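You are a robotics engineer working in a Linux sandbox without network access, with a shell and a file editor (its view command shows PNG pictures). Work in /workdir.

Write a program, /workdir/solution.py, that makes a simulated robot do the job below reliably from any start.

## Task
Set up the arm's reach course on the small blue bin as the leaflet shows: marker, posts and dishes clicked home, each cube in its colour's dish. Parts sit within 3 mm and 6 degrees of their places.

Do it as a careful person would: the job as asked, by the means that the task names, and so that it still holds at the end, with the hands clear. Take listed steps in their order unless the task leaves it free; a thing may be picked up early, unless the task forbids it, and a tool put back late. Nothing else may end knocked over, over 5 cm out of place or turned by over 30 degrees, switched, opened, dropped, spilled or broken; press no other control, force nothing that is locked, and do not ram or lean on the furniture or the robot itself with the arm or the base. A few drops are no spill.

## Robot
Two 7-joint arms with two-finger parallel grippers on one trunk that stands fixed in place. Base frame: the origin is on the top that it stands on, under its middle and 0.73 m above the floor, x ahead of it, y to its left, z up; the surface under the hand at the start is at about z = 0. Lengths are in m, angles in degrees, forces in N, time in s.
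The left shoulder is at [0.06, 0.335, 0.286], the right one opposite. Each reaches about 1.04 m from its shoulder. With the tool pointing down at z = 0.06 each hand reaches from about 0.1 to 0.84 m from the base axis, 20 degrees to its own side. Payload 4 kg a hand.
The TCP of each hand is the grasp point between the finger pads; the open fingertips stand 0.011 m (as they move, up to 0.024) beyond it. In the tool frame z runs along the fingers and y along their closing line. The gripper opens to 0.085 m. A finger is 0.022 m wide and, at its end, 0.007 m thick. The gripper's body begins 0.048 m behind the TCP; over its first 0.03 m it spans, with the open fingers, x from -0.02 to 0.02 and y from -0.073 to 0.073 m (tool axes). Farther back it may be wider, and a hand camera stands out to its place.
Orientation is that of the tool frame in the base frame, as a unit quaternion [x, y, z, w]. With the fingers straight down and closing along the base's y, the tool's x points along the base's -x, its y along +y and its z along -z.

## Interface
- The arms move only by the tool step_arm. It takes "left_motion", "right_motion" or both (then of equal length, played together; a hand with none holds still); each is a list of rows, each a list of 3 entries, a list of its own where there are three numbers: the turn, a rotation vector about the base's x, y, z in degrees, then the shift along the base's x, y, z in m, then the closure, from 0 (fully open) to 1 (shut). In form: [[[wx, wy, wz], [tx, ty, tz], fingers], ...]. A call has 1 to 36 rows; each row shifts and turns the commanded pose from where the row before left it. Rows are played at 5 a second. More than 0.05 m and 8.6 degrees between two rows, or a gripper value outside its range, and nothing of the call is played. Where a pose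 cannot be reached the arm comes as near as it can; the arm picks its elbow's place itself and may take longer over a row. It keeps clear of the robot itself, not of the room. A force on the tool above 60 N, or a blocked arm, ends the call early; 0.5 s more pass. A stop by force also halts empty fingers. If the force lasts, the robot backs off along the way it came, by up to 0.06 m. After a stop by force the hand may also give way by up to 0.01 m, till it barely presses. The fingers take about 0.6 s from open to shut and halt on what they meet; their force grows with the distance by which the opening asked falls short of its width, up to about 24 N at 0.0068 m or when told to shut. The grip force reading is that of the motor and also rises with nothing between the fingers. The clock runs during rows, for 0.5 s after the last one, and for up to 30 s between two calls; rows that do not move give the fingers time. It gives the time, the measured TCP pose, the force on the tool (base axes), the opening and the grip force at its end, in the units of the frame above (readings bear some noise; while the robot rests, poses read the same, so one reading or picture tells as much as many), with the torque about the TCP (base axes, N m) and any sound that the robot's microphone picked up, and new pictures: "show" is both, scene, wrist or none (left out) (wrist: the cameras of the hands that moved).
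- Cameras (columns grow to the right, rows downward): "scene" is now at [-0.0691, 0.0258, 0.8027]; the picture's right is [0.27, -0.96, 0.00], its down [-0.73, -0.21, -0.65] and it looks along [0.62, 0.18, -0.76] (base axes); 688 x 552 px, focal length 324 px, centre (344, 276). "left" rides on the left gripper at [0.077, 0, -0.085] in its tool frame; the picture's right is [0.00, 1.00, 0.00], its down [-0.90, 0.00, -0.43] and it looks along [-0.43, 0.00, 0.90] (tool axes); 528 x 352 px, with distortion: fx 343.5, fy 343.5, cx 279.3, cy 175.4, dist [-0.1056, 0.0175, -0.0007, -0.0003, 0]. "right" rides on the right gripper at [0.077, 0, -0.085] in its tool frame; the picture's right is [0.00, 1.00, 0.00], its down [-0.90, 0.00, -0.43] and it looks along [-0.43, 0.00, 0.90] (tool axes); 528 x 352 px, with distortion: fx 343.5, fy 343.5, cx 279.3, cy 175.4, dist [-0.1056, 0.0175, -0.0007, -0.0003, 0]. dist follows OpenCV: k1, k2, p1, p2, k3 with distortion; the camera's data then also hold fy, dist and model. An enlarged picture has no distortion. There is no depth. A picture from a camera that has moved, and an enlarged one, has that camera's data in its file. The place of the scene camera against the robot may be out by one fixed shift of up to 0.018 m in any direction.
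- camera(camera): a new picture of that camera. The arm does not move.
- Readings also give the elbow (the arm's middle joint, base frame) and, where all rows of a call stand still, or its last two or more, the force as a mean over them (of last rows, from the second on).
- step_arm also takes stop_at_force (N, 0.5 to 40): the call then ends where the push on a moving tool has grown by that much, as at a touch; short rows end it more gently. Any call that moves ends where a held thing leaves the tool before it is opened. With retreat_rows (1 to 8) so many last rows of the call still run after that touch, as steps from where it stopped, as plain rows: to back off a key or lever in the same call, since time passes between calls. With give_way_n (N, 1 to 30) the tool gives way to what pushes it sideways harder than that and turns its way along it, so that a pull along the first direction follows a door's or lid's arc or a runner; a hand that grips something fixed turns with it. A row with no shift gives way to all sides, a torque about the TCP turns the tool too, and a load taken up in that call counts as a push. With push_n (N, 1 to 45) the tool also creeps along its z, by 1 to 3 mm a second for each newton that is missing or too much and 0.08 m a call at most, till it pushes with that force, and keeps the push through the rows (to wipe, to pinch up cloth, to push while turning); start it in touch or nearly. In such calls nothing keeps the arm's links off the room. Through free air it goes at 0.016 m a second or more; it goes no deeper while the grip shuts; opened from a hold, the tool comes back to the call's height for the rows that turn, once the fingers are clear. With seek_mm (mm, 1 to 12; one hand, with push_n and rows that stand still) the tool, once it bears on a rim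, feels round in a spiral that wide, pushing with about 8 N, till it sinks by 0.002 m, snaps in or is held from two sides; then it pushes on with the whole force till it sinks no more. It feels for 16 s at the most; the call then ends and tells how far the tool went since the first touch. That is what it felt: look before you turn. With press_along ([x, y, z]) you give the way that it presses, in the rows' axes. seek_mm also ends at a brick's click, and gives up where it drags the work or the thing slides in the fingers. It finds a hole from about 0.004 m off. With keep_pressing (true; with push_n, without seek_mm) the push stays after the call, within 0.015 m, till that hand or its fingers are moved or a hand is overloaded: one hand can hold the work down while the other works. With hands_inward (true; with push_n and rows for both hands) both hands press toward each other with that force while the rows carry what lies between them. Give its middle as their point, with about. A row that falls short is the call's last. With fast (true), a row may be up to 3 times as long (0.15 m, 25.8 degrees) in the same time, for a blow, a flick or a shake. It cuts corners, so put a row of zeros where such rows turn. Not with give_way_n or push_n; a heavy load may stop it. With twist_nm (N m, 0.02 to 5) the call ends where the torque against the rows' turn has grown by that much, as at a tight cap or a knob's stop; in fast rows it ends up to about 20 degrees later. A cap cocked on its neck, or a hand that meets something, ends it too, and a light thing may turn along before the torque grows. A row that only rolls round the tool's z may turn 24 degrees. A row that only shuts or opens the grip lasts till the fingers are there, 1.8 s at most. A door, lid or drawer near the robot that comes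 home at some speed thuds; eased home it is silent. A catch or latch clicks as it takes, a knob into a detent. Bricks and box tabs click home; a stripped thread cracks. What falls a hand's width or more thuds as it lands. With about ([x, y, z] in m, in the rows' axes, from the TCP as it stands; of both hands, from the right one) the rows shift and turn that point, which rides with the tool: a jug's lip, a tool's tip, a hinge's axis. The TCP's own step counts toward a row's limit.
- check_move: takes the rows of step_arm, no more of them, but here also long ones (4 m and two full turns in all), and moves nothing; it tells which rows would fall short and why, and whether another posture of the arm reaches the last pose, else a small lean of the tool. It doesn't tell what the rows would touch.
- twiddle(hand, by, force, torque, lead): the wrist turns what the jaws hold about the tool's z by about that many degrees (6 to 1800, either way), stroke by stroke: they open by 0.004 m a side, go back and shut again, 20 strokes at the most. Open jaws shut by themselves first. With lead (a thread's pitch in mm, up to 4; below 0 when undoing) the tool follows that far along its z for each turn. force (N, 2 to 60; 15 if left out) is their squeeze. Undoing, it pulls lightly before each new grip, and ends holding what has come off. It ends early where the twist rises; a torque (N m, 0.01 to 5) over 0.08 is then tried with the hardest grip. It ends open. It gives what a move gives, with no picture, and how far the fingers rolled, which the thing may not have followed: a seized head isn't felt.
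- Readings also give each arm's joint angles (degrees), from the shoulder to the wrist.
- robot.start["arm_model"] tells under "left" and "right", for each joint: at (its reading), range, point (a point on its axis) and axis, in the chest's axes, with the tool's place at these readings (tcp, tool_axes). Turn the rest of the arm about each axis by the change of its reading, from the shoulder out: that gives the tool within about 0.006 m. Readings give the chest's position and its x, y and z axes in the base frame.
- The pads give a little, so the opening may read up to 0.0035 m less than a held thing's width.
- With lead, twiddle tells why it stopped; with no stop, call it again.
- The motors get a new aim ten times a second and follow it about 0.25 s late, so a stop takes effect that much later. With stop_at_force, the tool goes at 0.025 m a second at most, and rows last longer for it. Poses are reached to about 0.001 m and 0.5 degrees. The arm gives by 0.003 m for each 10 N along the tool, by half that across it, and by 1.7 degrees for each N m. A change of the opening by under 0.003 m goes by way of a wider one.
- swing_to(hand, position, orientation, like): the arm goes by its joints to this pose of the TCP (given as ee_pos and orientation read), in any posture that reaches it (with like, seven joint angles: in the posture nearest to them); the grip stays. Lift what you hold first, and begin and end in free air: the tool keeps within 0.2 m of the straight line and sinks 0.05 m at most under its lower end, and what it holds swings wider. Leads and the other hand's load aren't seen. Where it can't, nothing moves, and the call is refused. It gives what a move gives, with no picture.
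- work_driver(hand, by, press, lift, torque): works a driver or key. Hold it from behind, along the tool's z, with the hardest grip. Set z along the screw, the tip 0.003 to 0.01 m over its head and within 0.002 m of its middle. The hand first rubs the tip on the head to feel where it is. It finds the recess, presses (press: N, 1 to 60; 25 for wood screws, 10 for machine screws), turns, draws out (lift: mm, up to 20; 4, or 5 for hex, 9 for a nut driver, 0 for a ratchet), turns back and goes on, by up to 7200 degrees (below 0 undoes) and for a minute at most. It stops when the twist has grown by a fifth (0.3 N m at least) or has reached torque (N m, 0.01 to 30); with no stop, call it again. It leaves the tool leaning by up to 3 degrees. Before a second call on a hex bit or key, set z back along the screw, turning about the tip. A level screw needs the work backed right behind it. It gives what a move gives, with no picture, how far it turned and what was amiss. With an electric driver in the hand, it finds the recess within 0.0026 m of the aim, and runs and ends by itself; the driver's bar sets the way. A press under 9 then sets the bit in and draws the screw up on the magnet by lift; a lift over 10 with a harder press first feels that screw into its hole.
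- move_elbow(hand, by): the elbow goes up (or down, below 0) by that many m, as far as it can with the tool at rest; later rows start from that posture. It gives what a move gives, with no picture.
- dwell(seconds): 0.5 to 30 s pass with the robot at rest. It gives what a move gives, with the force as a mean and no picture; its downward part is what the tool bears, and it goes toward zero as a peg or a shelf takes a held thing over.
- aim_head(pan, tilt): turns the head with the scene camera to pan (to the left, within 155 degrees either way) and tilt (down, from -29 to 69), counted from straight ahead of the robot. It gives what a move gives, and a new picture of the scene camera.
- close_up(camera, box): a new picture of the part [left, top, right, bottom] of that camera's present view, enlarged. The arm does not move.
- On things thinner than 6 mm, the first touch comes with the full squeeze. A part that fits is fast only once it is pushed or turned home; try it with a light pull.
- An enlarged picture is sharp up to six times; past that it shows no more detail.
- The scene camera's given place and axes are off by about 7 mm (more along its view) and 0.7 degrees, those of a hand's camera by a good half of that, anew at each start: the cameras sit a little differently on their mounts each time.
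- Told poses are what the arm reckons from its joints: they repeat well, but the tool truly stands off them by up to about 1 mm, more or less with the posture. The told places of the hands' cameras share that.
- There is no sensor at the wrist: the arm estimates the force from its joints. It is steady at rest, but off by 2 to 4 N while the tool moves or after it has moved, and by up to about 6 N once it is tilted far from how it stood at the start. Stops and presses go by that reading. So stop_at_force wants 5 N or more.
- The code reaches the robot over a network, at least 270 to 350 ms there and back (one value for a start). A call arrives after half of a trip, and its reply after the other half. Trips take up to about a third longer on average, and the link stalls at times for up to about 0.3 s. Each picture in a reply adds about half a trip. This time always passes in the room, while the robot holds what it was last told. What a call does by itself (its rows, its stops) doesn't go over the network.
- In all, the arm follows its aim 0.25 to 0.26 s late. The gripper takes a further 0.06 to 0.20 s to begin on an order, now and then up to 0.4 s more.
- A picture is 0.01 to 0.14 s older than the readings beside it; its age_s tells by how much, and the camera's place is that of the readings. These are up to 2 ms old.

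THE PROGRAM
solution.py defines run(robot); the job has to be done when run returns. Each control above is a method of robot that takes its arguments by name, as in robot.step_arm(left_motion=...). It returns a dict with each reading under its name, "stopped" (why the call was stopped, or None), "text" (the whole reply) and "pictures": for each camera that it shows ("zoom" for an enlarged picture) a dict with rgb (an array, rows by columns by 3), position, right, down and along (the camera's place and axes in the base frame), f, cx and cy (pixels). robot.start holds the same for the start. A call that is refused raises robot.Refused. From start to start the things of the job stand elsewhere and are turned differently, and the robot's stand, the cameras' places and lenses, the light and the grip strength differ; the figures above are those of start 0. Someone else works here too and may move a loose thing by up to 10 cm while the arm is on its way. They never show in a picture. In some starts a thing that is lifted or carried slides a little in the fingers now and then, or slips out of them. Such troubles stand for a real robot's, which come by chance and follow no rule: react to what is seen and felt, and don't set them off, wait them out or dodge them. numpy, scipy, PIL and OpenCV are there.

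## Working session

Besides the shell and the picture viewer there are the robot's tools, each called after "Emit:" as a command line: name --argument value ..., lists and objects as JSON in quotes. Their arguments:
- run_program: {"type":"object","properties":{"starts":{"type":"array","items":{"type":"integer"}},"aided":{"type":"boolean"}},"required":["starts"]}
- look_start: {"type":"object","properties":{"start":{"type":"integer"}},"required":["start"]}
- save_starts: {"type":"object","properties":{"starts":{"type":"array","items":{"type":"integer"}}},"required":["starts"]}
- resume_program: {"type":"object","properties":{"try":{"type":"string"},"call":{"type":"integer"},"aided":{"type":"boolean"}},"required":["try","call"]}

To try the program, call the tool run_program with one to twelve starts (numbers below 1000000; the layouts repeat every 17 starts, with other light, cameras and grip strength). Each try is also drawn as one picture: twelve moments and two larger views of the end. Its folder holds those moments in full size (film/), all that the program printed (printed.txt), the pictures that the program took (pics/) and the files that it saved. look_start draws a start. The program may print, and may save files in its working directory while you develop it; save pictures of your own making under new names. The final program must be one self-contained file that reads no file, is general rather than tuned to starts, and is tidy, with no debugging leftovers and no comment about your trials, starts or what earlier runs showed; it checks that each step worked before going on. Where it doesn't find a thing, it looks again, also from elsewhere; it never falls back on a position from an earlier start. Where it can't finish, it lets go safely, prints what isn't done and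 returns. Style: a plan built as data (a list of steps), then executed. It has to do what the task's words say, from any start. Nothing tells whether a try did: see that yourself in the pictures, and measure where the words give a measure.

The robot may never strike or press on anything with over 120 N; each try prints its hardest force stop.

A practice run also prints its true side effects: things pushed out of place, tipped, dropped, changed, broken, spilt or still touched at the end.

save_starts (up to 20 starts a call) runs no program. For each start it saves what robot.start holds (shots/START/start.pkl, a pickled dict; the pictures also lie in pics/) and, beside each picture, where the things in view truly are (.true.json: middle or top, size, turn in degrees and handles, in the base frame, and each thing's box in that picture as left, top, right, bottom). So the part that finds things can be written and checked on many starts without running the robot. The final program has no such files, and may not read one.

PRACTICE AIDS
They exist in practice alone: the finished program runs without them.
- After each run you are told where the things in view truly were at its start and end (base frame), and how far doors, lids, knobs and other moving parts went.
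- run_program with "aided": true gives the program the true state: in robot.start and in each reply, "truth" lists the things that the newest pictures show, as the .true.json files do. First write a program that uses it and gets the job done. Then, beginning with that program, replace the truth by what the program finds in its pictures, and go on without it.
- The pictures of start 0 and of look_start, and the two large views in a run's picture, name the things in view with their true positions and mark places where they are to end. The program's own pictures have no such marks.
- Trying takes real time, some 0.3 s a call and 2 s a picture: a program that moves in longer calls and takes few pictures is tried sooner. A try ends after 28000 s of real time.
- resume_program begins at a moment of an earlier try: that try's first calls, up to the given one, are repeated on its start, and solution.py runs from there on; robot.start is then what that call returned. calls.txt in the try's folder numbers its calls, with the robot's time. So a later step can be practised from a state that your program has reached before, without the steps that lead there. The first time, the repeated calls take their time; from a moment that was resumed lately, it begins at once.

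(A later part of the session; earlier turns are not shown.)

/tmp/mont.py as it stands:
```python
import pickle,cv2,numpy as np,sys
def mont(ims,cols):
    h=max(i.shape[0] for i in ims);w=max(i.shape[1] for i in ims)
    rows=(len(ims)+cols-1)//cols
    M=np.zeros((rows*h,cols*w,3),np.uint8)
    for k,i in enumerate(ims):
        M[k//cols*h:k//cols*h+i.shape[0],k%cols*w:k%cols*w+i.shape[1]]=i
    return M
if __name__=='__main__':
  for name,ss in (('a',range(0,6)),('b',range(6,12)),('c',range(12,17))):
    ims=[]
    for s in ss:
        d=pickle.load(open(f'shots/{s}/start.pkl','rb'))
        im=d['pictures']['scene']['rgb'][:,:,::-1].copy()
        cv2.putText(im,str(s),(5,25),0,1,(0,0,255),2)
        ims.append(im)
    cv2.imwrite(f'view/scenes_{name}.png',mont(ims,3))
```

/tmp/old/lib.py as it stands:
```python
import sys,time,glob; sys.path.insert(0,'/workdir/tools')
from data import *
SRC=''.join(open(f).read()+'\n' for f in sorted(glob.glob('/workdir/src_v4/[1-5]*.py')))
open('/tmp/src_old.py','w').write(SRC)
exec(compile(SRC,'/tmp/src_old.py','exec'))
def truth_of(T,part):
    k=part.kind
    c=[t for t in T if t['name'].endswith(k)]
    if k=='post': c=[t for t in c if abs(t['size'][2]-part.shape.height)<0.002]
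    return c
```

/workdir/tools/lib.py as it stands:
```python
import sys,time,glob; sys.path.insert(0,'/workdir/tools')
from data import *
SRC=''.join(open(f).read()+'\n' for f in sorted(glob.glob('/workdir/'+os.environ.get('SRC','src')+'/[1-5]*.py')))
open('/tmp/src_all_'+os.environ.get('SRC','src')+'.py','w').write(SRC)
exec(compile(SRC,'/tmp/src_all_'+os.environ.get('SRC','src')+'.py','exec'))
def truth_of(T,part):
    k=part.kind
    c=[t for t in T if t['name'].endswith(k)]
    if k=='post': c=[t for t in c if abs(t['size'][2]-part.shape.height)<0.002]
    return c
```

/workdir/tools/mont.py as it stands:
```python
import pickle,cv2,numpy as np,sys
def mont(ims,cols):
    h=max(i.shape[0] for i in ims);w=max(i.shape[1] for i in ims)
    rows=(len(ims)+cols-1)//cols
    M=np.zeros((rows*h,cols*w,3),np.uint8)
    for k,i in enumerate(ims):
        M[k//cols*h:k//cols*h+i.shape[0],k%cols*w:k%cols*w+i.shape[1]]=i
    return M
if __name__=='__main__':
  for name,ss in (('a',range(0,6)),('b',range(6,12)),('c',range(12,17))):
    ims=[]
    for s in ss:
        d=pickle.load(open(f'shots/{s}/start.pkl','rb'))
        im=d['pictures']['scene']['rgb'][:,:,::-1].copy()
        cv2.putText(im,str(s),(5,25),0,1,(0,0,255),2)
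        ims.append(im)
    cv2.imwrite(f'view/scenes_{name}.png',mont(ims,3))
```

```bash
cd /workdir; F() { grep -v 'plate True\|plate False\|noted\|confirm?\|pushed' runs/025_start$1/log.txt; }; F 12 | awk '/TOSSED/{n++} n==1' | awk '/look/{l=$2; next} {print $0, l}' | cut -c1-200 | head -120
```

```text
 111.2 !! TOSSED pink post [-0.128  0.035 -0.103] 
 111.2 == take pink post #40 cpu16 
 121.0   confirm: pink post s0.75 at[0.511, 0.139, 0.008] err[-0.0, 0.8, -0.5] tilt90.0/90 look014
 121.0  move pink post left lean76 cost6.2 spare-15 SHOVE [-0.01  0.04  0.  ] cpu22 look014
 127.8    closed 0.0 32.5 [-0.3, 0.3, -1.1] look014
 135.6    aim ok s0.75 at[0.511, 0.138, 0.008] err[0.2, -0.5, -0.5] tilt90.0/90 moved [0.2, -1.2, 0.0] look015
 142.8    aim REPLAN s0.71 at[0.525, 0.137, 0.008] err[13.8, -0.7, -0.5] tilt90.0/90 moved [12.2, 1.0, 0.0] look016
 145.9  move pink post left lean-137 cost10.7 spare70 SIDE [0.31 0.07 0.03] tilt 90->90 cpu28 look016
 155.0    aim REPLAN s0.71 at[0.513, 0.138, 0.008] err[1.7, -0.2, -0.5] tilt90.0/90 moved [-12.3, 0.3, 0.0] look017
 155.0  move pink post left lean137 cost4.2 spare-15 SHOVE [-0.01  0.04  0.  ] cpu33 look017
 162.6    closed 0.0 31.8 [0.1, 1.1, -0.6] look017
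 175.7    aim REPLAN s0.78 at[0.511, 0.138, 0.008] err[-0.2, 0.2, -0.5] tilt90.0/90 moved [-0.2, -0.7, -0.0] look018
 175.7  move pink post left lean11 cost11.6 spare70 SIDE [0.29 0.08 0.04] tilt 90->90 cpu37 look018
 183.5    aim ok s0.85 at[0.511, 0.138, 0.008] err[-0.2, 0.5, -0.5] tilt90.0/90 moved [0.0, 0.3, 0.0] look019
 188.6    aim ok s0.85 at[0.511, 0.138, 0.008] err[-0.0, 0.3, -0.5] tilt90.0/90 moved [0.1, -0.2, 0.0] look020
 194.3    closed 0.0111 34.7 [-1.0, 1.7, -0.4] look020
 230.2   confirm: pink post s0.79 at[0.514, 0.147, 0.008] err[-0.7, 1.4, -0.5] tilt90.0/90 look022
 230.2  move pink post left lean-44 cost6.7 spare-15 SHOVE [-0.01  0.04  0.  ] cpu44 look022
 236.3    closed 0.0 31.8 [-0.3, 0.3, -0.5] look022
 250.4    aim ok s0.84 at[0.516, 0.146, 0.008] err[0.5, 0.4, -0.5] tilt90.0/90 moved [1.3, -1.0, 0.0] look023
 255.2    aim ok s0.88 at[0.515, 0.147, 0.008] err[-0.0, 0.7, -0.5] tilt90.0/90 moved [-0.6, 0.3, 0.0] look024
 260.2    LOST pink post score0.88 look024
 265.2  move pink post left lean37 cost13.2 spare70 SIDE [0.3  0.08 0.04] tilt 90->90 cpu50 look025
 274.4    aim ok s0.88 at[0.515, 0.149, 0.008] err[0.4, 0.8, 0.5] tilt90.0/90 moved [0.2, -0.5, 0.0] look026
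 279.4    aim ok s0.88 at[0.515, 0.149, 0.008] err[0.4, 0.8, 0.5] tilt90.0/90 moved [0.0, 0.0, 0.0] look027
 285.2    closed 0.0 32.3 [-0.3, 0.8, -2.1] look027
 285.2    LOST pink post score0.88 look027
 285.2 !! SETBACK the fingers missed the pink post look027
 303.8   confirm: pink post s0.84 at[0.515, 0.151, 0.008] err[0.0, 0.3, 0.5] tilt90.0/90 look030
 303.8  move pink post right lean110 cost14.7 spare-15 SHOVE [0.   0.16 0.  ] cpu58 look030
 369.6 calibrated right [1.4, -3.9, -2.0] [-0.01 -0.01  0.35] sag 0.3 plate [0.5903 0.2294 0.133 ] 45.13 look034
 371.8    closed 0.0 31.7 [1.7, -0.1, 1.8] look034
 380.8    aim ok s0.84 at[0.516, 0.149, 0.008] err[0.7, -1.7, 0.5] tilt90.0/90 moved [0.7, -2.0, 0.0] look035
 387.1    aim ok s0.84 at[0.516, 0.149, 0.008] err[0.7, -1.7, 0.5] tilt90.0/90 moved [0.0, 0.0, 0.0] look036
 397.0    LOST pink post score0.84 look036
 411.9   confirm: pink post s0.87 at[0.421, 0.251, 0.008] err[0.2, -0.7, 0.5] tilt90.0/90 look038
 411.9  move pink post right lean125 cost14.6 spare32 SIDE [0.26 0.06 0.03] tilt 90->90 cpu67 look038
 420.9    aim ok s0.87 at[0.421, 0.252, 0.008] err[0.2, -0.3, 0.5] tilt90.0/90 moved [0.0, 0.4, 0.0] look039
 427.2    aim ok s0.87 at[0.421, 0.252, 0.008] err[0.2, -0.3, 0.5] tilt90.0/90 moved [0.0, 0.0, 0.0] look040
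 431.5    closed 0.0 29.9 [0.3, -0.1, 7.4] look040
 431.5    LOST pink post score0.87 look040
 431.5 !! SETBACK the fingers missed the pink post look040
 451.6   confirm: pink post s0.87 at[0.431, 0.242, 0.008] err[0.1, -0.6, -0.5] tilt90.0/90 look043
 451.6  move pink post right lean-142 cost5.9 spare-15 SHOVE [0.   0.04 0.  ] cpu75 look043
 457.0    closed 0.0 31.9 [1.7, 1.5, 1.4] look043
 461.9    aim ok s0.91 at[0.431, 0.242, 0.008] err[0.1, -0.7, -0.5] tilt90.0/90 moved [0.0, -0.0, 0.0] look044
 466.9    aim ok s0.91 at[0.431, 0.242, 0.008] err[0.2, -1.1, -0.5] tilt90.0/90 moved [0.2, -0.5, 0.0] look045
 472.0    LOST pink post score0.91 look045
 489.5   confirm: pink post s0.73 at[0.411, 0.261, 0.008] err[-0.2, -1.1, 0.5] tilt90.0/90 look047
 489.5  move pink post right lean164 cost14.4 spare70 SIDE [0.24 0.19 0.04] tilt 90->90 cpu85 look047
 504.9    aim ok s0.73 at[0.411, 0.261, 0.008] err[-0.3, -0.9, 0.5] tilt90.0/90 moved [-0.1, 0.2, 0.0] look048
 511.7    aim ok s0.73 at[0.411, 0.261, 0.008] err[-0.3, -0.9, 0.5] tilt90.0/90 moved [0.0, 0.0, 0.0] look049
 515.9    closed 0.0 32.2 [0.8, 1.4, 1.4] look049
 515.9    LOST pink post score0.73 look049
 515.9 !! SETBACK the fingers missed the pink post look049
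 532.6   confirm: pink post s0.82 at[0.428, 0.246, 0.008] err[-0.3, -0.3, 0.5] tilt90.0/90 look052
 532.6  move pink post left lean46 cost6.4 spare-15 SHOVE [-0.    0.08  0.  ] cpu95 look052
 546.7    closed 0.0 32.4 [-1.1, 0.9, -1.3] look052
 553.6    aim ok s0.82 at[0.43, 0.251, 0.008] err[2.5, 4.6, 0.5] tilt90.0/90 moved [2.7, 4.8, 0.0] look053
 560.9    aim ok s0.82 at[0.428, 0.247, 0.008] err[-0.1, 0.8, 0.5] tilt90.0/90 moved [-2.5, -3.7, 0.0] look054
 568.7    LOST pink post score0.82 look054
 581.3   confirm: pink post s0.60 at[0.419, 0.266, 0.008] err[0.0, 1.4, 0.5] tilt90.0/90 look056
 581.3  move pink post left lean-99 cost10.1 spare-15 SHOVE [-0.    0.04  0.  ] cpu108 look056
 589.6    closed 0.0 32.3 [-0.4, -1.1, 0.6] look056
 599.1    aim ok s0.87 at[0.419, 0.266, 0.008] err[0.1, 1.3, 0.5] tilt90.0/90 moved [0.1, -0.1, 0.0] look057
 603.8    aim ok s0.91 at[0.419, 0.266, 0.008] err[0.2, 1.0, 0.5] tilt90.0/90 moved [0.1, -0.3, 0.0] look058
 609.1    LOST pink post score0.91 look058
 618.0  move pink post left lean78 cost6.8 spare-15 SHOVE [0.   0.04 0.  ] cpu116 look059
 625.6    closed 0.0 32.4 [-0.3, -0.9, -0.6] look059
 634.9    aim ok s0.84 at[0.411, 0.281, 0.008] err[0.2, 0.7, 0.5] tilt90.0/90 moved [0.0, 0.3, 0.0] look060
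 639.5    aim ok s0.84 at[0.411, 0.281, 0.008] err[-0.3, 0.6, 0.5] tilt90.0/90 moved [-0.5, -0.1, 0.0] look061
 644.6    LOST pink post score0.84 look061
 652.7  move pink post left lean-115 cost11.9 spare-15 SHOVE [0.   0.04 0.  ] cpu123 look062
 660.0    closed 0.0 32.5 [-0.4, 0.5, -1.8] look062
 665.4    aim REPLAN s0.82 at[0.411, 0.281, 0.008] err[0.4, 1.0, 0.5] tilt90.0/90 moved [0.6, 0.6, -0.0] look063
 665.4  move pink post left lean-36 cost10.7 spare-15 SHOVE [-0.    0.04  0.  ] cpu128 look063
 672.0    closed 0.0 32.2 [-0.1, 0.7, -1.3] look063
 682.3    aim ok s0.82 at[0.411, 0.28, 0.008] err[0.4, 0.2, 0.5] tilt90.0/90 moved [-0.0, -0.7, 0.0] look064
 687.2    aim ok s0.82 at[0.411, 0.281, 0.008] err[-0.2, 0.5, 0.5] tilt90.0/90 moved [-0.6, 0.3, 0.0] look065
 692.4    LOST pink post score0.82 look065
 694.9 !! SETBACK the pink post was not where it had been seen look065
 706.9  move pink post left lean170 cost12.4 spare-15 SHOVE [0.   0.04 0.  ] cpu136 look067
 714.0    closed 0.0 32.2 [-0.6, 0.1, -0.3] look067
 717.0    aim REPLAN s0.86 at[0.41, 0.283, 0.008] err[0.1, 1.2, 0.5] tilt90.0/90 moved [-0.1, -0.3, -0.0] look068
 717.0  move pink post right lean40 cost12.9 spare-15 SHOVE [-0.    0.04  0.  ] cpu141 look068
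 735.1    closed 0.0 32.3 [0.8, 0.6, 1.5] look068
 743.4    aim ok s0.86 at[0.41, 0.279, 0.008] err[-0.3, -2.7, 0.5] tilt90.0/90 moved [-0.5, -3.9, 0.0] look069
 747.8    aim ok s0.86 at[0.41, 0.28, 0.008] err[0.4, -2.4, 0.5] tilt90.0/90 moved [0.7, 0.3, 0.0] look070
 753.0    LOST pink post score0.86 look070
 771.1   confirm: pink post s0.79 at[0.41, 0.286, 0.008] err[-0.1, -1.3, 0.5] tilt90.0/90 look072
 771.1  move pink post left lean-18 cost16.0 spare-15 SHOVE [-0.    0.04  0.  ] cpu149 look072
 785.6    closed 0.0 32.2 [-0.3, 0.9, -0.7] look072
 796.4    aim ok s0.87 at[0.41, 0.287, 0.008] err[0.2, 0.0, 0.5] tilt90.0/90 moved [0.3, 1.3, 0.0] look073
 801.2    aim ok s0.87 at[0.41, 0.287, 0.008] err[-0.0, 0.1, 0.5] tilt90.0/90 moved [-0.2, 0.1, 0.0] look074
 806.3    LOST pink post score0.87 look074
 821.3   confirm: pink post s0.60 at[0.41, 0.287, 0.008] err[-0.0, 0.2, 0.5] tilt90.0/90 look076
 821.3  move pink post left lean-35 cost17.8 spare-15 SHOVE [0.   0.04 0.  ] cpu158 look076
 828.8    closed 0.0 32.0 [0.0, 0.0, -0.2] look076
 835.7    aim ok s0.81 at[0.41, 0.287, 0.008] err[0.2, -0.0, 0.5] tilt90.0/90 moved [0.2, -0.3, 0.0] look077
 840.3    aim ok s0.84 at[0.41, 0.287, 0.008] err[0.3, 0.4, 0.5] tilt90.0/90 moved [0.1, 0.4, 0.0] look078
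 845.5    LOST pink post score0.84 look078
 860.4   confirm: pink post s0.74 at[0.407, 0.294, 0.008] err[-0.5, 1.0, 0.5] tilt90.0/90 look080
 860.4  move pink post left lean-122 cost2.7 spare-15 SHOVE [-0.04  0.    0.  ] cpu166 look080
 867.8    closed 0.0 32.6 [-0.1, 1.1, 0.5] look080
 875.0    aim ok s0.84 at[0.408, 0.294, 0.008] err[-0.5, 1.2, 0.5] tilt90.0/90 moved [0.0, 0.2, 0.0] look081
 879.7    aim ok s0.87 at[0.408, 0.293, 0.008] err[0.1, 0.1, 0.5] tilt90.0/90 moved [0.6, -1.0, 0.0] look082
 884.8    LOST pink post score0.87 look082
 887.2 !! SETBACK the pink post was not where it had been seen look082
 905.3   confirm: pink post s0.85 at[0.389, 0.277, 0.008] err[-0.2, 0.6, 0.5] tilt90.0/90 look085
 905.3  move pink post right lean-102 cost8.7 spare22 SIDE [0.25 0.16 0.03] tilt 90->90 cpu173 look085
 930.0    aim ok s0.90 at[0.389, 0.276, 0.008] err[-0.5, -0.4, 0.5] tilt90.0/90 moved [-0.2, -1.0, 0.0] look086
 934.9    aim ok s0.90 at[0.388, 0.276, 0.008] err[-0.6, -0.4, 0.5] tilt90.0/90 moved [-0.1, -0.0, 0.0] look087
 939.0    #329 step_arm {'stop_at_force': 8} stopped in row 2 (right hand): the force on the tool changed by as much as was asked; the  heard None [] F [-0.9, 1.0, 1.2] w 0.0367 look087
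 939.0 !! SETBACK the hand was stopped on its way look087
 945.0 !! RESULT pink post 1 False 834 look088
 945.0 == take orange post #333 cpu176 look088
 945.0  move orange post right lean20 cost1.1 spare16  cpu177 look088
 950.4    aim ok s0.97 at[0.354, 0.254, 0.045] err[0.3, -1.1, 0.0] tilt0.0/0 moved [-1.7, 5.1, 6.0] look089
 955.1    aim REPLAN s0.97 at[0.354, 0.252, 0.039] err[-0.3, -2.6, -6.0] tilt0.0/0 moved [-0.6, -1.6, -6.0] look090
 957.8  move orange post right lean20 cost1.0 spare16  cpu178 look090
```

```bash
cd /workdir && F() { grep -v 'plate True\|plate False\|noted\|confirm?\|pushed\|aim ok\|LOST\|closed 0.0 \|== toss' runs/025_start$1/log.txt; }; for s in 7 14 5; do echo "#### $s"; F $s | awk '/look/{l=$2; next} {print $0, l}' | sed 's/ err\[[^]]*\]//; s/ cpu[0-9]*//; s/ lean-*[0-9]*//' | cut -c1-150 | grep -v 'aim REPLAN' | tail -n +6; done | head -230
```

```text
#### 7
 108.9 parts [('post holder', 0.95, [0.41, 0.2, 0.01, 0]), ('start marker', 0.96, [0.19, 0.17, 0.02, 0]), ('yellow post', 0.73, [0.33, 0.44, 0.03, 0])
 108.9 == take pink post #31 look011
 108.9  move pink post left cost0.8 spare16  look011
 130.8    closed 0.0147 30.9 [-0.5, 0.6, 1.5] look013
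 130.8 !! RESULT pink post 0 True 22 look014
 150.5 !! TOSSED pink post [-0.128  0.061 -0.103] look014
 150.5 == take pink post #45 look014
 157.5   confirm: pink post s0.88 at[0.386, 0.255, 0.064] tilt0.0/0 look016
 157.5  move pink post left cost2.7 spare16  look016
 177.5    closed 0.0147 30.6 [-0.8, -0.8, 1.7] look018
 177.5 !! RESULT pink post 1 True 27 look019
 187.8 !! TOSSED pink post [-0.126  0.042 -0.103] look019
 187.8 == take pink post #63 look019
 207.7   confirm: pink post s0.60 at[0.409, 0.248, 0.032] tilt3.0/17 look021
 207.7  move pink post left cost4.7 spare16 SIDE [0.36 0.02 0.07] tilt 3->0 propped look021
 232.9    closed 0.0147 31.2 [-0.8, -1.3, -0.6] look023
 237.9 !! SETBACK the pink post slipped out of the fingers look023
 266.4   confirm: pink post s0.78 at[0.469, -0.052, 0.008] tilt90.0/90 look028
 266.4  move pink post left cost3.1 spare16 SIDE [0.34 0.04 0.07] tilt 90->0 look028
 274.9  move pink post left cost3.2 spare16 SIDE [0.37 0.03 0.06] tilt 90->0 look029
 293.8    closed 0.0147 30.5 [-0.4, 0.4, 1.3] look031
 317.9   confirm: pink post s0.92 at[0.385, 0.049, 0.046] tilt0.0/0 look032
 317.9  move pink post left cost0.5 spare16  look032
 331.0    closed 0.0147 31.0 [0.2, -0.2, 0.3] look034
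 331.0 !! RESULT pink post 2 True 143 look035
 342.4 !! TOSSED pink post [-0.152  0.019 -0.103] look035
 342.4 == take pink post #126 look035
 354.1   confirm: pink post s0.60 at[0.431, 0.247, 0.032] tilt12.8/33 look037
 354.1  move pink post left cost2.5 spare16 SIDE [ 0.44 -0.02  0.07] tilt 13->0 propped look037
 371.6    closed 0.0147 30.8 [-1.2, 0.0, 0.4] look039
 394.9   confirm: pink post s0.79 at[0.443, -0.029, 0.008] tilt90.0/90 look040
 394.9  move pink post left cost3.6 spare16 SIDE [0.38 0.04 0.07] tilt 90->0 look040
 407.5  move pink post left cost3.2 spare16 SIDE [0.37 0.03 0.06] tilt 90->0 look041
 425.6    closed 0.0147 31.4 [0.5, -0.4, -0.4] look043
 450.9   confirm: pink post s0.94 at[0.384, 0.049, 0.046] tilt0.0/0 look044
 450.9  move pink post left cost0.5 spare16  look044
 464.1    closed 0.0147 30.8 [-0.3, -0.9, 0.2] look046
 464.1 !! RESULT pink post 3 True 122 look047
 476.7 !! TOSSED pink post [-0.146 -0.026 -0.103] look047
 476.7 == take pink post #180 look047
 481.8  move pink post left cost5.2 spare12 SIDE [0.32 0.06 0.03] tilt 90->90 look048
 511.8    closed 0.0144 30.7 [1.7, -0.2, 1.2] look050
 530.3   confirm: pink post s0.83 at[0.346, 0.09, 0.008] tilt90.0/90 look051
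 530.3  move pink post left cost3.4 spare16 SIDE [ 0.34 -0.05  0.07] tilt 90->0 look051
 552.0    closed 0.0147 30.4 [-0.8, 0.2, -1.4] look053
 576.5   confirm: pink post s0.94 at[0.319, -0.057, 0.046] tilt0.0/0 look054
 576.5  move pink post left cost0.5 spare16  look054
 589.9    closed 0.0147 30.5 [1.8, 0.5, 1.3] look056
 589.9 !! RESULT pink post 4 True 113 look057
 589.9 == seat #222 look057
 610.6 == take orange post #231 look059
 610.6  move orange post left cost1.1 spare16  look059
 628.9    closed 0.0147 30.6 [1.3, -0.7, -0.3] look061
 628.9 !! RESULT orange post 0 True 18 look062
 639.9 !! TOSSED orange post [-0.167  0.047 -0.103] look062
 639.9 == take orange post #245 look062
 642.5  move orange post left cost1.1 spare-15 SHOVE [-0.01  0.08  0.  ] look063
 655.6  move orange post left cost6.5 spare12 SIDE [0.3  0.1  0.03] tilt 90->90 look064
 672.9    closed 0.0147 30.6 [-0.2, -4.1, 0.8] look066
 693.8   confirm: orange post s0.83 at[0.306, 0.098, 0.007] tilt90.0/90 look067
 693.8  move orange post left cost3.9 spare16 SIDE [0.37 0.01 0.05] tilt 90->0 look067
 713.1    closed 0.0147 30.7 [0.4, 0.2, 0.7] look069
 737.9   confirm: orange post s0.82 at[0.389, 0.019, 0.039] tilt0.0/0 look070
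 737.9  move orange post left cost0.4 spare16  look070
 751.2    closed 0.0147 30.7 [-0.3, -0.2, 1.2] look072
 751.2 !! RESULT orange post 1 True 111 look073
 762.5 !! TOSSED orange post [-0.162  0.054 -0.103] look073
 762.5 == take orange post #297 look073
 764.8  move orange post left cost0.9 spare16  look074
 778.6    closed 0.0147 30.5 [-0.5, -1.4, -0.9] look076
 778.6 !! RESULT orange post 2 True 16 look077
 778.6 == seat #307 look077
 797.2 == take green post #316 look079
 797.2  move green post left cost0.4 spare16  look079
 809.6    closed 0.0147 30.6 [-0.1, -0.3, -1.7] look081
 809.6 !! RESULT green post 0 True 12 look082
 819.9 !! TOSSED green post [-0.164 -0.042 -0.103] look082
 819.9 == take green post #329 look082
 826.2   confirm: green post s0.75 at[0.477, 0.209, 0.008] tilt90.0/90 look084
 826.2  move green post left cost8.3 spare16 SIDE [0.38 0.01 0.03] tilt 90->90 look084
 842.1    closed 0.0147 31.2 [-1.4, -2.1, -1.0] look086
 860.6   confirm: green post s0.71 at[0.386, 0.019, 0.007] tilt90.0/90 look087
 860.6  move green post left cost2.9 spare16 SIDE [ 0.45 -0.04  0.04] tilt 90->0 look087
 877.3    closed 0.0147 30.7 [1.3, 0.1, -0.8] look089
 902.8   confirm: green post s0.82 at[0.471, -0.027, 0.032] tilt0.0/0 look090
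 902.8  move green post left cost0.4 spare16  look090
 916.1    closed 0.0147 31.2 [0.2, -2.8, -0.6] look092
 916.1 !! RESULT green post 1 True 96 look093
 916.1 == seat #372 look093
#### 14
 164.7 parts [('post holder', 0.74, [0.4, 0.17, 0.01, 0]), ('start marker', 0.72, [0.48, 0.01, 0.02, 90]), ('yellow post', 0.74, [0.53, -0.0, 0.01, 90
 164.7 == take pink post #41 look015
 164.7  move pink post left cost0.6 spare16  look015
 186.0    closed 0.0147 23.3 [0.5, 0.3, -0.2] look017
 186.0 !! RESULT pink post 0 True 21 look018
 197.2 !! TOSSED pink post [-0.165 -0.007 -0.103] look018
 197.2 == take pink post #54 look018
 199.8  move pink post left cost3.5 spare16 SIDE [ 0.41 -0.07  0.07] tilt 90->0 look019
 217.2    closed 0.0147 22.7 [-0.6, 1.3, 1.5] look021
 242.9   confirm: pink post s0.92 at[0.4, -0.09, 0.046] tilt0.0/0 look022
 242.9  move pink post left cost0.4 spare16  look022
 256.5    closed 0.0147 22.4 [0.3, -0.3, 0.2] look024
 256.5 !! RESULT pink post 1 True 59 look025
 277.4 !! TOSSED pink post [-0.141  0.118 -0.103] look025
 277.4 == take pink post #86 look025
 280.0  move pink post left cost0.9 spare16  look026
 294.6    closed 0.0147 22.8 [1.0, 1.0, 0.9] look028
 294.6 !! RESULT pink post 2 True 17 look029
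 305.7 !! TOSSED pink post [-0.144  0.108 -0.103] look029
 305.7 == take pink post #101 look029
 312.8   confirm: pink post s0.62 at[0.43, 0.213, 0.024] tilt162.4/25 look031
 312.8  move pink post left cost9.5 spare16 SIDE [0.33 0.01 0.05] tilt 162->162 propped look031
 362.8  move pink post left cost4.7 spare-15 SHOVE [0.   0.08 0.  ] look033
 403.4   confirm: pink post s0.82 at[0.406, 0.246, 0.008] tilt90.0/90 look037
 403.4  move pink post left cost5.8 spare22 SIDE [0.27 0.11 0.03] tilt 90->90 look037
 428.6    closed 0.0152 22.7 [1.4, 0.8, 5.1] look039
 447.1   confirm: pink post s0.78 at[0.276, 0.124, 0.008] tilt90.0/90 look040
 447.1  move pink post left cost3.8 spare16 SIDE [0.29 0.05 0.03] tilt 90->90 look040
 465.5    closed 0.0147 22.9 [0.2, 1.5, -1.5] look042
 483.4   confirm: pink post s0.88 at[0.273, 0.037, 0.008] tilt90.0/90 look043
 483.4  move pink post left cost3.5 spare16 SIDE [0.24 0.12 0.07] tilt 90->0 look043
 496.6    closed 0.0147 22.8 [1.4, 1.0, -0.5] look045
 524.5   confirm: pink post s0.86 at[0.252, 0.142, 0.046] tilt0.0/0 look046
 524.5  move pink post left cost0.6 spare16  look046
 538.7    closed 0.0147 22.8 [0.3, 1.1, 0.2] look048
 538.7 !! RESULT pink post 3 True 233 look049
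 551.1 !! TOSSED pink post [-0.147  0.055 -0.103] look049
 551.1 == take pink post #187 look049
 554.2  move pink post left cost0.5 spare16  look050
 569.0    closed 0.0147 23.1 [0.0, 1.4, 0.6] look052
 569.0 !! RESULT pink post 4 True 18 look053
 569.0 == seat #197 look053
 591.9 == take orange post #208 look055
 591.9  move orange post left cost0.8 spare16  look055
 607.2    closed 0.0147 22.5 [0.0, 0.2, 0.1] look057
 607.2 !! RESULT orange post 0 True 15 look058
 618.7 !! TOSSED orange post [-0.164  0.161 -0.103] look058
 618.7 == take orange post #221 look058
 625.0   confirm: orange post s0.90 at[0.362, 0.226, 0.057] tilt0.0/0 look060
 625.0  move orange post left cost0.7 spare16  look060
 639.6    closed 0.0147 22.8 [-0.2, 2.3, 1.7] look062
 639.6 !! RESULT orange post 1 True 21 look063
 650.4 !! TOSSED orange post [-0.158  0.104 -0.103] look063
 650.4 == take orange post #238 look063
 653.5  move orange post right cost12.7 spare16 SIDE [ 0.35 -0.    0.03] tilt 90->90 look064
 713.7 calibrated right [-2.5, -2.3, -5.8] [-0.33  0.32 -0.11] sag 0.2 plate [0.591  0.2315 0.133 ] 45.09 look068
 742.0    closed 0.0147 23.0 [0.0, 0.2, 1.3] look070
 765.8   confirm: orange post s0.80 at[0.359, -0.003, 0.008] tilt90.0/90 look071
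 765.8  move orange post right cost3.1 spare16 SIDE [ 0.35 -0.07  0.05] tilt 90->0 look071
 788.0    closed 0.0147 22.4 [0.3, 0.5, 0.7] look073
 813.1   confirm: orange post s0.84 at[0.359, -0.087, 0.039] tilt0.0/0 look074
 813.1  move orange post right cost0.8 spare16  look074
 826.2    closed 0.0147 22.4 [-1.6, 1.4, 0.8] look076
 826.2 !! RESULT orange post 2 True 176 look077
 826.2 == seat #299 look077
 845.6    slide [0.58, 0.78] slid5.0 true-est(part axes)[-0.6, 1.0, -0.0] tilt0.5/0 look080
 863.3 == take green post #314 look080
 863.3  move green post right cost1.2 spare16  look080
 878.3    closed 0.0147 22.6 [0.3, 1.8, 0.6] look082
 878.3 !! RESULT green post 0 True 15 look083
 889.5 !! TOSSED green post [-0.159  0.139 -0.103] look083
 889.5 == take green post #327 look083
 896.8   confirm: green post s0.77 at[0.399, 0.241, 0.008] tilt90.0/90 look085
 896.8  move green post left cost9.2 spare16 SIDE [0.31 0.03 0.03] tilt 90->90 look085
 924.5    closed 0.0147 22.8 [-1.3, 2.2, 2.5] look087
 946.5   confirm: green post s0.79 at[0.315, 0.04, 0.008] tilt90.0/90 look088
 946.5  move green post left cost4.2 spare16 SIDE [0.25 0.04 0.04] tilt 90->0 look088
 967.6    closed 0.0147 22.7 [0.8, -1.1, 0.3] look090
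 997.6   confirm: green post s0.90 at[0.23, 0.039, 0.032] tilt0.0/0 look091
 997.6  move green post left cost0.6 spare16  look091
1011.5    closed 0.0147 23.3 [0.1, 2.0, -0.1] look093
1011.5 !! RESULT green post 1 True 122 look094
1011.5 == seat #375 look094
#### 5
  72.2 parts [('post holder', 0.96, [0.39, 0.18, 0.01, 0]), ('start marker', 0.92, [0.52, 0.0, 0.02, 0]), ('yellow post', 0.78, [0.6, -0.02, 0.03, 0])
  72.2 == take pink post #23 look007
  72.2  move pink post left cost0.5 spare16  look007
  91.0    closed 0.0148 37.8 [-0.6, -0.2, 0.1] look009
  91.0 !! RESULT pink post 0 True 19 look010
 102.0 !! TOSSED pink post [-0.145  0.153 -0.103] look010
 102.0 == take pink post #36 look010
 104.9  move pink post left cost2.8 spare-15 SHOVE [0.   0.04 0.  ] look011
 149.6   confirm: pink post s0.77 at[0.388, 0.296, 0.008] tilt90.0/90 look015
 149.6  move pink post left cost5.2 spare12 SIDE [0.28 0.05 0.03] tilt 90->90 look015
 171.3    closed 0.0148 37.9 [1.0, -1.0, 0.1] look017
 173.8 !! SETBACK the pink post slipped out of the fingers look017
 190.2   confirm: pink post s0.71 at[0.382, 0.287, 0.008] tilt90.0/102 look020
 190.2  move pink post right cost11.3 spare9 SIDE [0.16 0.19 0.03] tilt 90->90 look020
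 241.4 calibrated right [1.5, -1.8, -6.0] [ 0.02 -0.28 -0.33] sag 1.5 plate [0.5901 0.2308 0.133 ] 45.08 look024
 265.7    closed 0.0148 37.0 [-2.5, -1.6, 2.1] look026
 286.7   confirm: pink post s0.80 at[0.169, 0.188, 0.008] tilt90.0/90 look027
 286.7  move pink post right cost2.8 spare16 SIDE [0.27 0.13 0.06] tilt 90->0 look027
 302.1    closed 0.0148 38.0 [-2.2, 0.2, 3.5] look029
 332.1   confirm: pink post s0.94 at[0.248, 0.148, 0.046] tilt0.0/0 look030
 332.1  move pink post right cost0.8 spare16  look030
 345.4    closed 0.0148 37.6 [-1.7, 0.1, 2.4] look032
 345.4 !! RESULT pink post 1 True 243 look033
 359.6 !! TOSSED pink post [-0.145  0.082 -0.103] look033
 359.6 == take pink post #129 look033
 363.1  move pink post right cost1.1 spare16  look034
 378.6    closed 0.0148 37.6 [-0.4, -0.5, 1.7] look036
 378.6 !! RESULT pink post 2 True 19 look037
 389.2 !! TOSSED pink post [-0.149  0.069 -0.103] look037
 389.2 == take pink post #144 look037
 396.9   confirm: pink post s0.89 at[0.476, 0.153, 0.008] tilt90.0/90 look039
 396.9  move pink post right cost1.9 spare-15 SHOVE [0.   0.04 0.  ] look039
 434.1   confirm: pink post s0.88 at[0.463, 0.167, 0.008] tilt90.0/90 look043
 434.1  move pink post right cost8.9 spare22 SIDE [0.34 0.01 0.03] tilt 90->90 look043
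 459.2    closed 0.0144 37.7 [0.2, -1.9, 6.0] look045
 479.7   confirm: pink post s0.82 at[0.328, 0.008, 0.008] tilt90.0/90 look046
 479.7  move pink post right cost2.7 spare16 SIDE [0.29 0.07 0.06] tilt 90->0 look046
 496.7    closed 0.0148 38.0 [-0.8, -0.7, 2.2] look048
 527.4   confirm: pink post s0.93 at[0.271, 0.083, 0.046] tilt0.0/0 look049
 527.4  move pink post right cost0.9 spare16  look049
 540.9    closed 0.0148 37.5 [-0.2, 0.6, 1.9] look051
 540.9 !! RESULT pink post 3 True 152 look052
 553.9 !! TOSSED pink post [-0.171  0.071 -0.103] look052
 553.9 == take pink post #208 look052
 569.8   confirm: pink post s0.89 at[0.453, 0.177, 0.008] tilt90.0/90 look054
 569.8  move pink post right cost1.9 spare-15 SHOVE [-0.01 -0.04  0.  ] look054
 597.9  move pink post right cost5.0 spare12 SIDE [0.27 0.07 0.03] tilt 90->90 look057
 619.2    closed 0.0152 37.9 [-1.1, -0.3, 4.3] look059
 642.7   confirm: pink post s0.91 at[0.293, 0.061, 0.008] tilt90.0/90 look060
 642.7  move pink post right cost3.3 spare16 SIDE [0.31 0.05 0.06] tilt 90->0 look060
 665.5    closed 0.0148 38.1 [-2.0, -1.5, 0.4] look062
 696.1   confirm: pink post s0.94 at[0.293, 0.061, 0.046] tilt0.0/0 look063
 696.1  move pink post right cost0.9 spare16  look063
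 709.2    closed 0.0148 37.7 [0.3, 0.1, 1.9] look065
 709.2 !! RESULT pink post 4 True 155 look066
```

```bash
cd /workdir && F() { grep -v 'plate True\|plate False\|noted\|pushed\|closed 0.0 \|== toss' runs/025_start$1/log.txt; }; F 5 | awk '/take orange/{n++} n>=2' | awk '/look/{l=$2; next} {print $0, l}' | sed 's/ cpu[0-9]*//; s/ lean-*[0-9]*//' | cut -c1-170 | head -50; cat tools/lk.py | head -40; OMP_NUM_THREADS=1 python3 tools/lk.py view/a.png 4 1 025_start12 20 21 24 25 27 28 40 41 49 50 61 65
```

```text
 773.8 == take orange post #294 
 777.5  move orange post right cost8.3 spare16 SIDE [0.29 0.06 0.03] tilt 90->90 look072
 786.5    aim REPLAN s0.86 at[0.391, 0.267, 0.008] err[0.5, 1.3, -0.5] tilt90.0/90 moved [-0.3, 0.3, -0.0] look073
 786.5  move orange post right cost3.5 spare16 SIDE [0.31 0.05 0.05] tilt 90->0 look073
 790.6    aim ok s0.86 at[0.39, 0.267, 0.008] err[0.4, 1.1, -0.5] tilt90.0/90 moved [-0.1, -0.2, 0.0] look074
 795.4    aim ok s0.86 at[0.391, 0.268, 0.008] err[0.5, 1.5, -0.5] tilt90.0/90 moved [0.1, 0.5, 0.0] look075
 799.6    closed 0.0148 37.4 [-0.9, -1.1, 1.7] look075
 820.9   confirm? orange post s0.30 at[0.294, 0.061, 0.039] err[0.6, 0.8, 0.0] tilt0.0/180 look075
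 858.3   confirm: orange post s0.00 nopose look078
 879.9   confirm? orange post s0.66 at[0.293, 0.099, 0.008] err[-0.3, 39.2, -31.5] tilt90.0/180 look083
 909.9   confirm: orange post s0.00 nopose look086
 988.6   confirm? orange post s0.54 at[0.279, 0.053, 0.008] err[-14.0, -7.4, -31.5] tilt90.0/180 look098
1018.9   confirm: orange post s0.00 nopose look101
1069.1 !! SETBACK the orange post was not found look110
1083.6  move orange post left cost0.5 spare16  look112
1089.5    aim ok s0.80 at[0.293, 0.059, 0.039] err[0.3, -0.8, 0.0] tilt0.0/180 moved [0.6, -0.7, 0.0] look113
1094.3    aim ok s0.80 at[0.292, 0.059, 0.039] err[-0.7, -1.4, 0.0] tilt0.0/180 moved [-1.0, -0.5, 0.0] look114
1098.5    closed 0.0148 37.7 [-1.6, -0.3, -0.3] look114
1098.5 !! RESULT orange post 1 True 325 look115
1110.5    LOST orange post score0.80 look115
1110.5 !! TOSSED orange post [-0.161  0.123 -0.103] look115
1110.5 == take orange post #417 look115
1113.3  move orange post right cost5.1 spare16 SIDE [0.31 0.05 0.05] tilt 90->0 look116
1130.0    aim ok s0.84 at[0.425, 0.197, 0.008] err[-0.4, 1.5, -0.5] tilt90.0/90 moved [-0.0, 2.2, 0.0] look117
1135.2    aim ok s0.84 at[0.424, 0.197, 0.008] err[-1.1, 1.6, -0.5] tilt90.0/90 moved [-0.7, 0.1, 0.0] look118
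1139.7    closed 0.0148 37.9 [-0.9, -4.4, 2.6] look118
1161.7   confirm? orange post s0.30 at[0.292, 0.058, 0.039] err[1.5, -0.8, 0.0] tilt0.0/0 look118
1164.2   confirm: orange post s0.76 at[0.291, 0.06, 0.039] err[0.1, 1.3, 0.0] tilt0.0/0 look119
1164.2  move orange post right cost0.7 spare16  look119
1168.8    aim ok s0.87 at[0.291, 0.06, 0.039] err[-0.1, 1.2, 0.0] tilt0.0/0 moved [-0.2, -0.0, 0.0] look120
1173.7    aim ok s0.87 at[0.291, 0.06, 0.039] err[-0.3, 1.2, 0.0] tilt0.0/0 moved [-0.2, 0.0, 0.0] look121
1177.9    closed 0.0148 37.7 [0.8, -0.4, 1.6] look121
1177.9 !! RESULT orange post 2 True 67 look122
1177.9 == seat #446 look122
1205.5 == take green post #457 look124
1205.5  move green post right cost1.1 spare16  look124
1211.6    aim ok s0.98 at[0.41, 0.115, 0.038] err[-0.4, 0.7, 0.0] tilt0.0/0 moved [-0.0, -0.3, 0.0] look125
1216.2    aim ok s0.98 at[0.41, 0.115, 0.038] err[-0.1, 1.1, 0.0] tilt0.0/0 moved [0.3, 0.5, 0.0] look126
1220.3    closed 0.0148 37.5 [1.3, 0.2, 3.6] look126
1220.3 !! RESULT green post 0 True 15 look127
1223.8    LOST green post score0.98 look127
1223.8 !! SETBACK the green post slipped out of the fingers look127
1230.1 == take green post #470 look128
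1233.0  move green post right cost3.5 spare16 SIDE [0.31 0.05 0.04] tilt 90->0 look129
1239.6    aim ok s0.92 at[0.409, 0.128, 0.026] err[0.3, 0.9, -0.5] tilt90.0/90 moved [0.3, 0.7, 0.0] look130
1244.5    aim ok s0.92 at[0.41, 0.129, 0.026] err[0.5, 1.7, -0.5] tilt90.0/90 moved [0.2, 0.8, 0.0] look131
1248.9    closed 0.0148 38.2 [-2.7, -4.1, 2.5] look131
1270.7   confirm? green post s0.30 at[0.292, 0.065, 0.032] err[1.6, -0.3, 0.0] tilt0.0/0 look131
1273.4   confirm: green post s0.87 at[0.29, 0.066, 0.032] err[0.2, 1.2, 0.0] tilt0.0/0 look132
1273.4  move green post right cost1.1 spare16  look132
"""show look pickles: lk.py out cols zoom run n n n ..."""
import sys; sys.path.insert(0,'/workdir/tools')
from lib import *
from mont import mont
def load(run,n):
    d=pickle.load(open(f'/workdir/runs/{run}/look{int(n):03d}.pkl','rb'))
    d['pic']['rgb']=cv2.imdecode(d['pic']['png'],1)
    d['view']=View(d['pic'],np.zeros(7) if d['mount'] is None else np.append(d['mount'],0)[:7])
    for c in hand_hulls(d['opening']): d['view'].cover(to_world(d['tool'],c))
    return d
if __name__=='__main__':
    out,cols,zoom,run=sys.argv[1],int(sys.argv[2]),float(sys.argv[3]),sys.argv[4]
    ims=[]
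    for n in sys.argv[5:]:
        if '_' in n: run=n; continue
        d=load(run,n); im=d['pic']['rgb'][...,::-1].copy()
        if zoom>1:
            h,w=im.shape[:2]; cw,ch=int(w/zoom),int(h/zoom); x0=279-cw//2; y0=min(h-ch,max(0,235-ch//2))
            im=cv2.resize(im[y0:y0+ch,x0:x0+cw],(w,h),interpolation=cv2.INTER_CUBIC)
        cv2.putText(im,f'{run[-7:]} {n}',(3,14),0,0.5,(0,0,255),1); ims.append(im)
    cv2.imwrite(out,mont(ims,cols))
class _R: Refused=KeyError
def restore(run,n):
    d=load(run,n); s=int(run.split('start')[1])%17
    r=_R(); r.start=pickle.load(open(f'/workdir/shots/{s}/start.pkl','rb'))
    J=Job(r); W=J.world; H=J.hands; W.stay_high=False; W.plate=d['plate']; W.leaflet=d['leaflet']
    for q in (W.holder,*W.parts.values()):
        q.pose,q.score,q.home=d['parts'][q.name]; q.seated=q.home or q.name in d.get('seated',())
        q.propped=q.name in d.get('propped',()); q.last_place=d.get('strayed',{}).get(q.name)
        if q.pose is not None and q.score>SURE: W.table_spots.append(q.middle)
    for a in H.arms: H.state={**H.state,a.side+'_joint angles':np.degrees(a.inverse((d['tool'] if a.side==d['side'] else a.parking)[None])[0][0])}
    a=[a for a in H.arms if a.side==d['side']][0]; a.mount=np.zeros(7) if d['mount'] is None else np.append(d['mount'],0)[:7]; a.calibrated=True
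    H.state.update({a.side+'_ee_pos':d['tool'][:3,3]+a.mount[6]*UP,a.side+'_orientation':Rotation.from_matrix(d['tool'][:3,:3]).as_quat(),a.side+'_grip_width':d['opening']})
    H.select(a)
    if d['held']: H.held,H.grip=W.parts[d['held']],d['grip']
    return J,d
```

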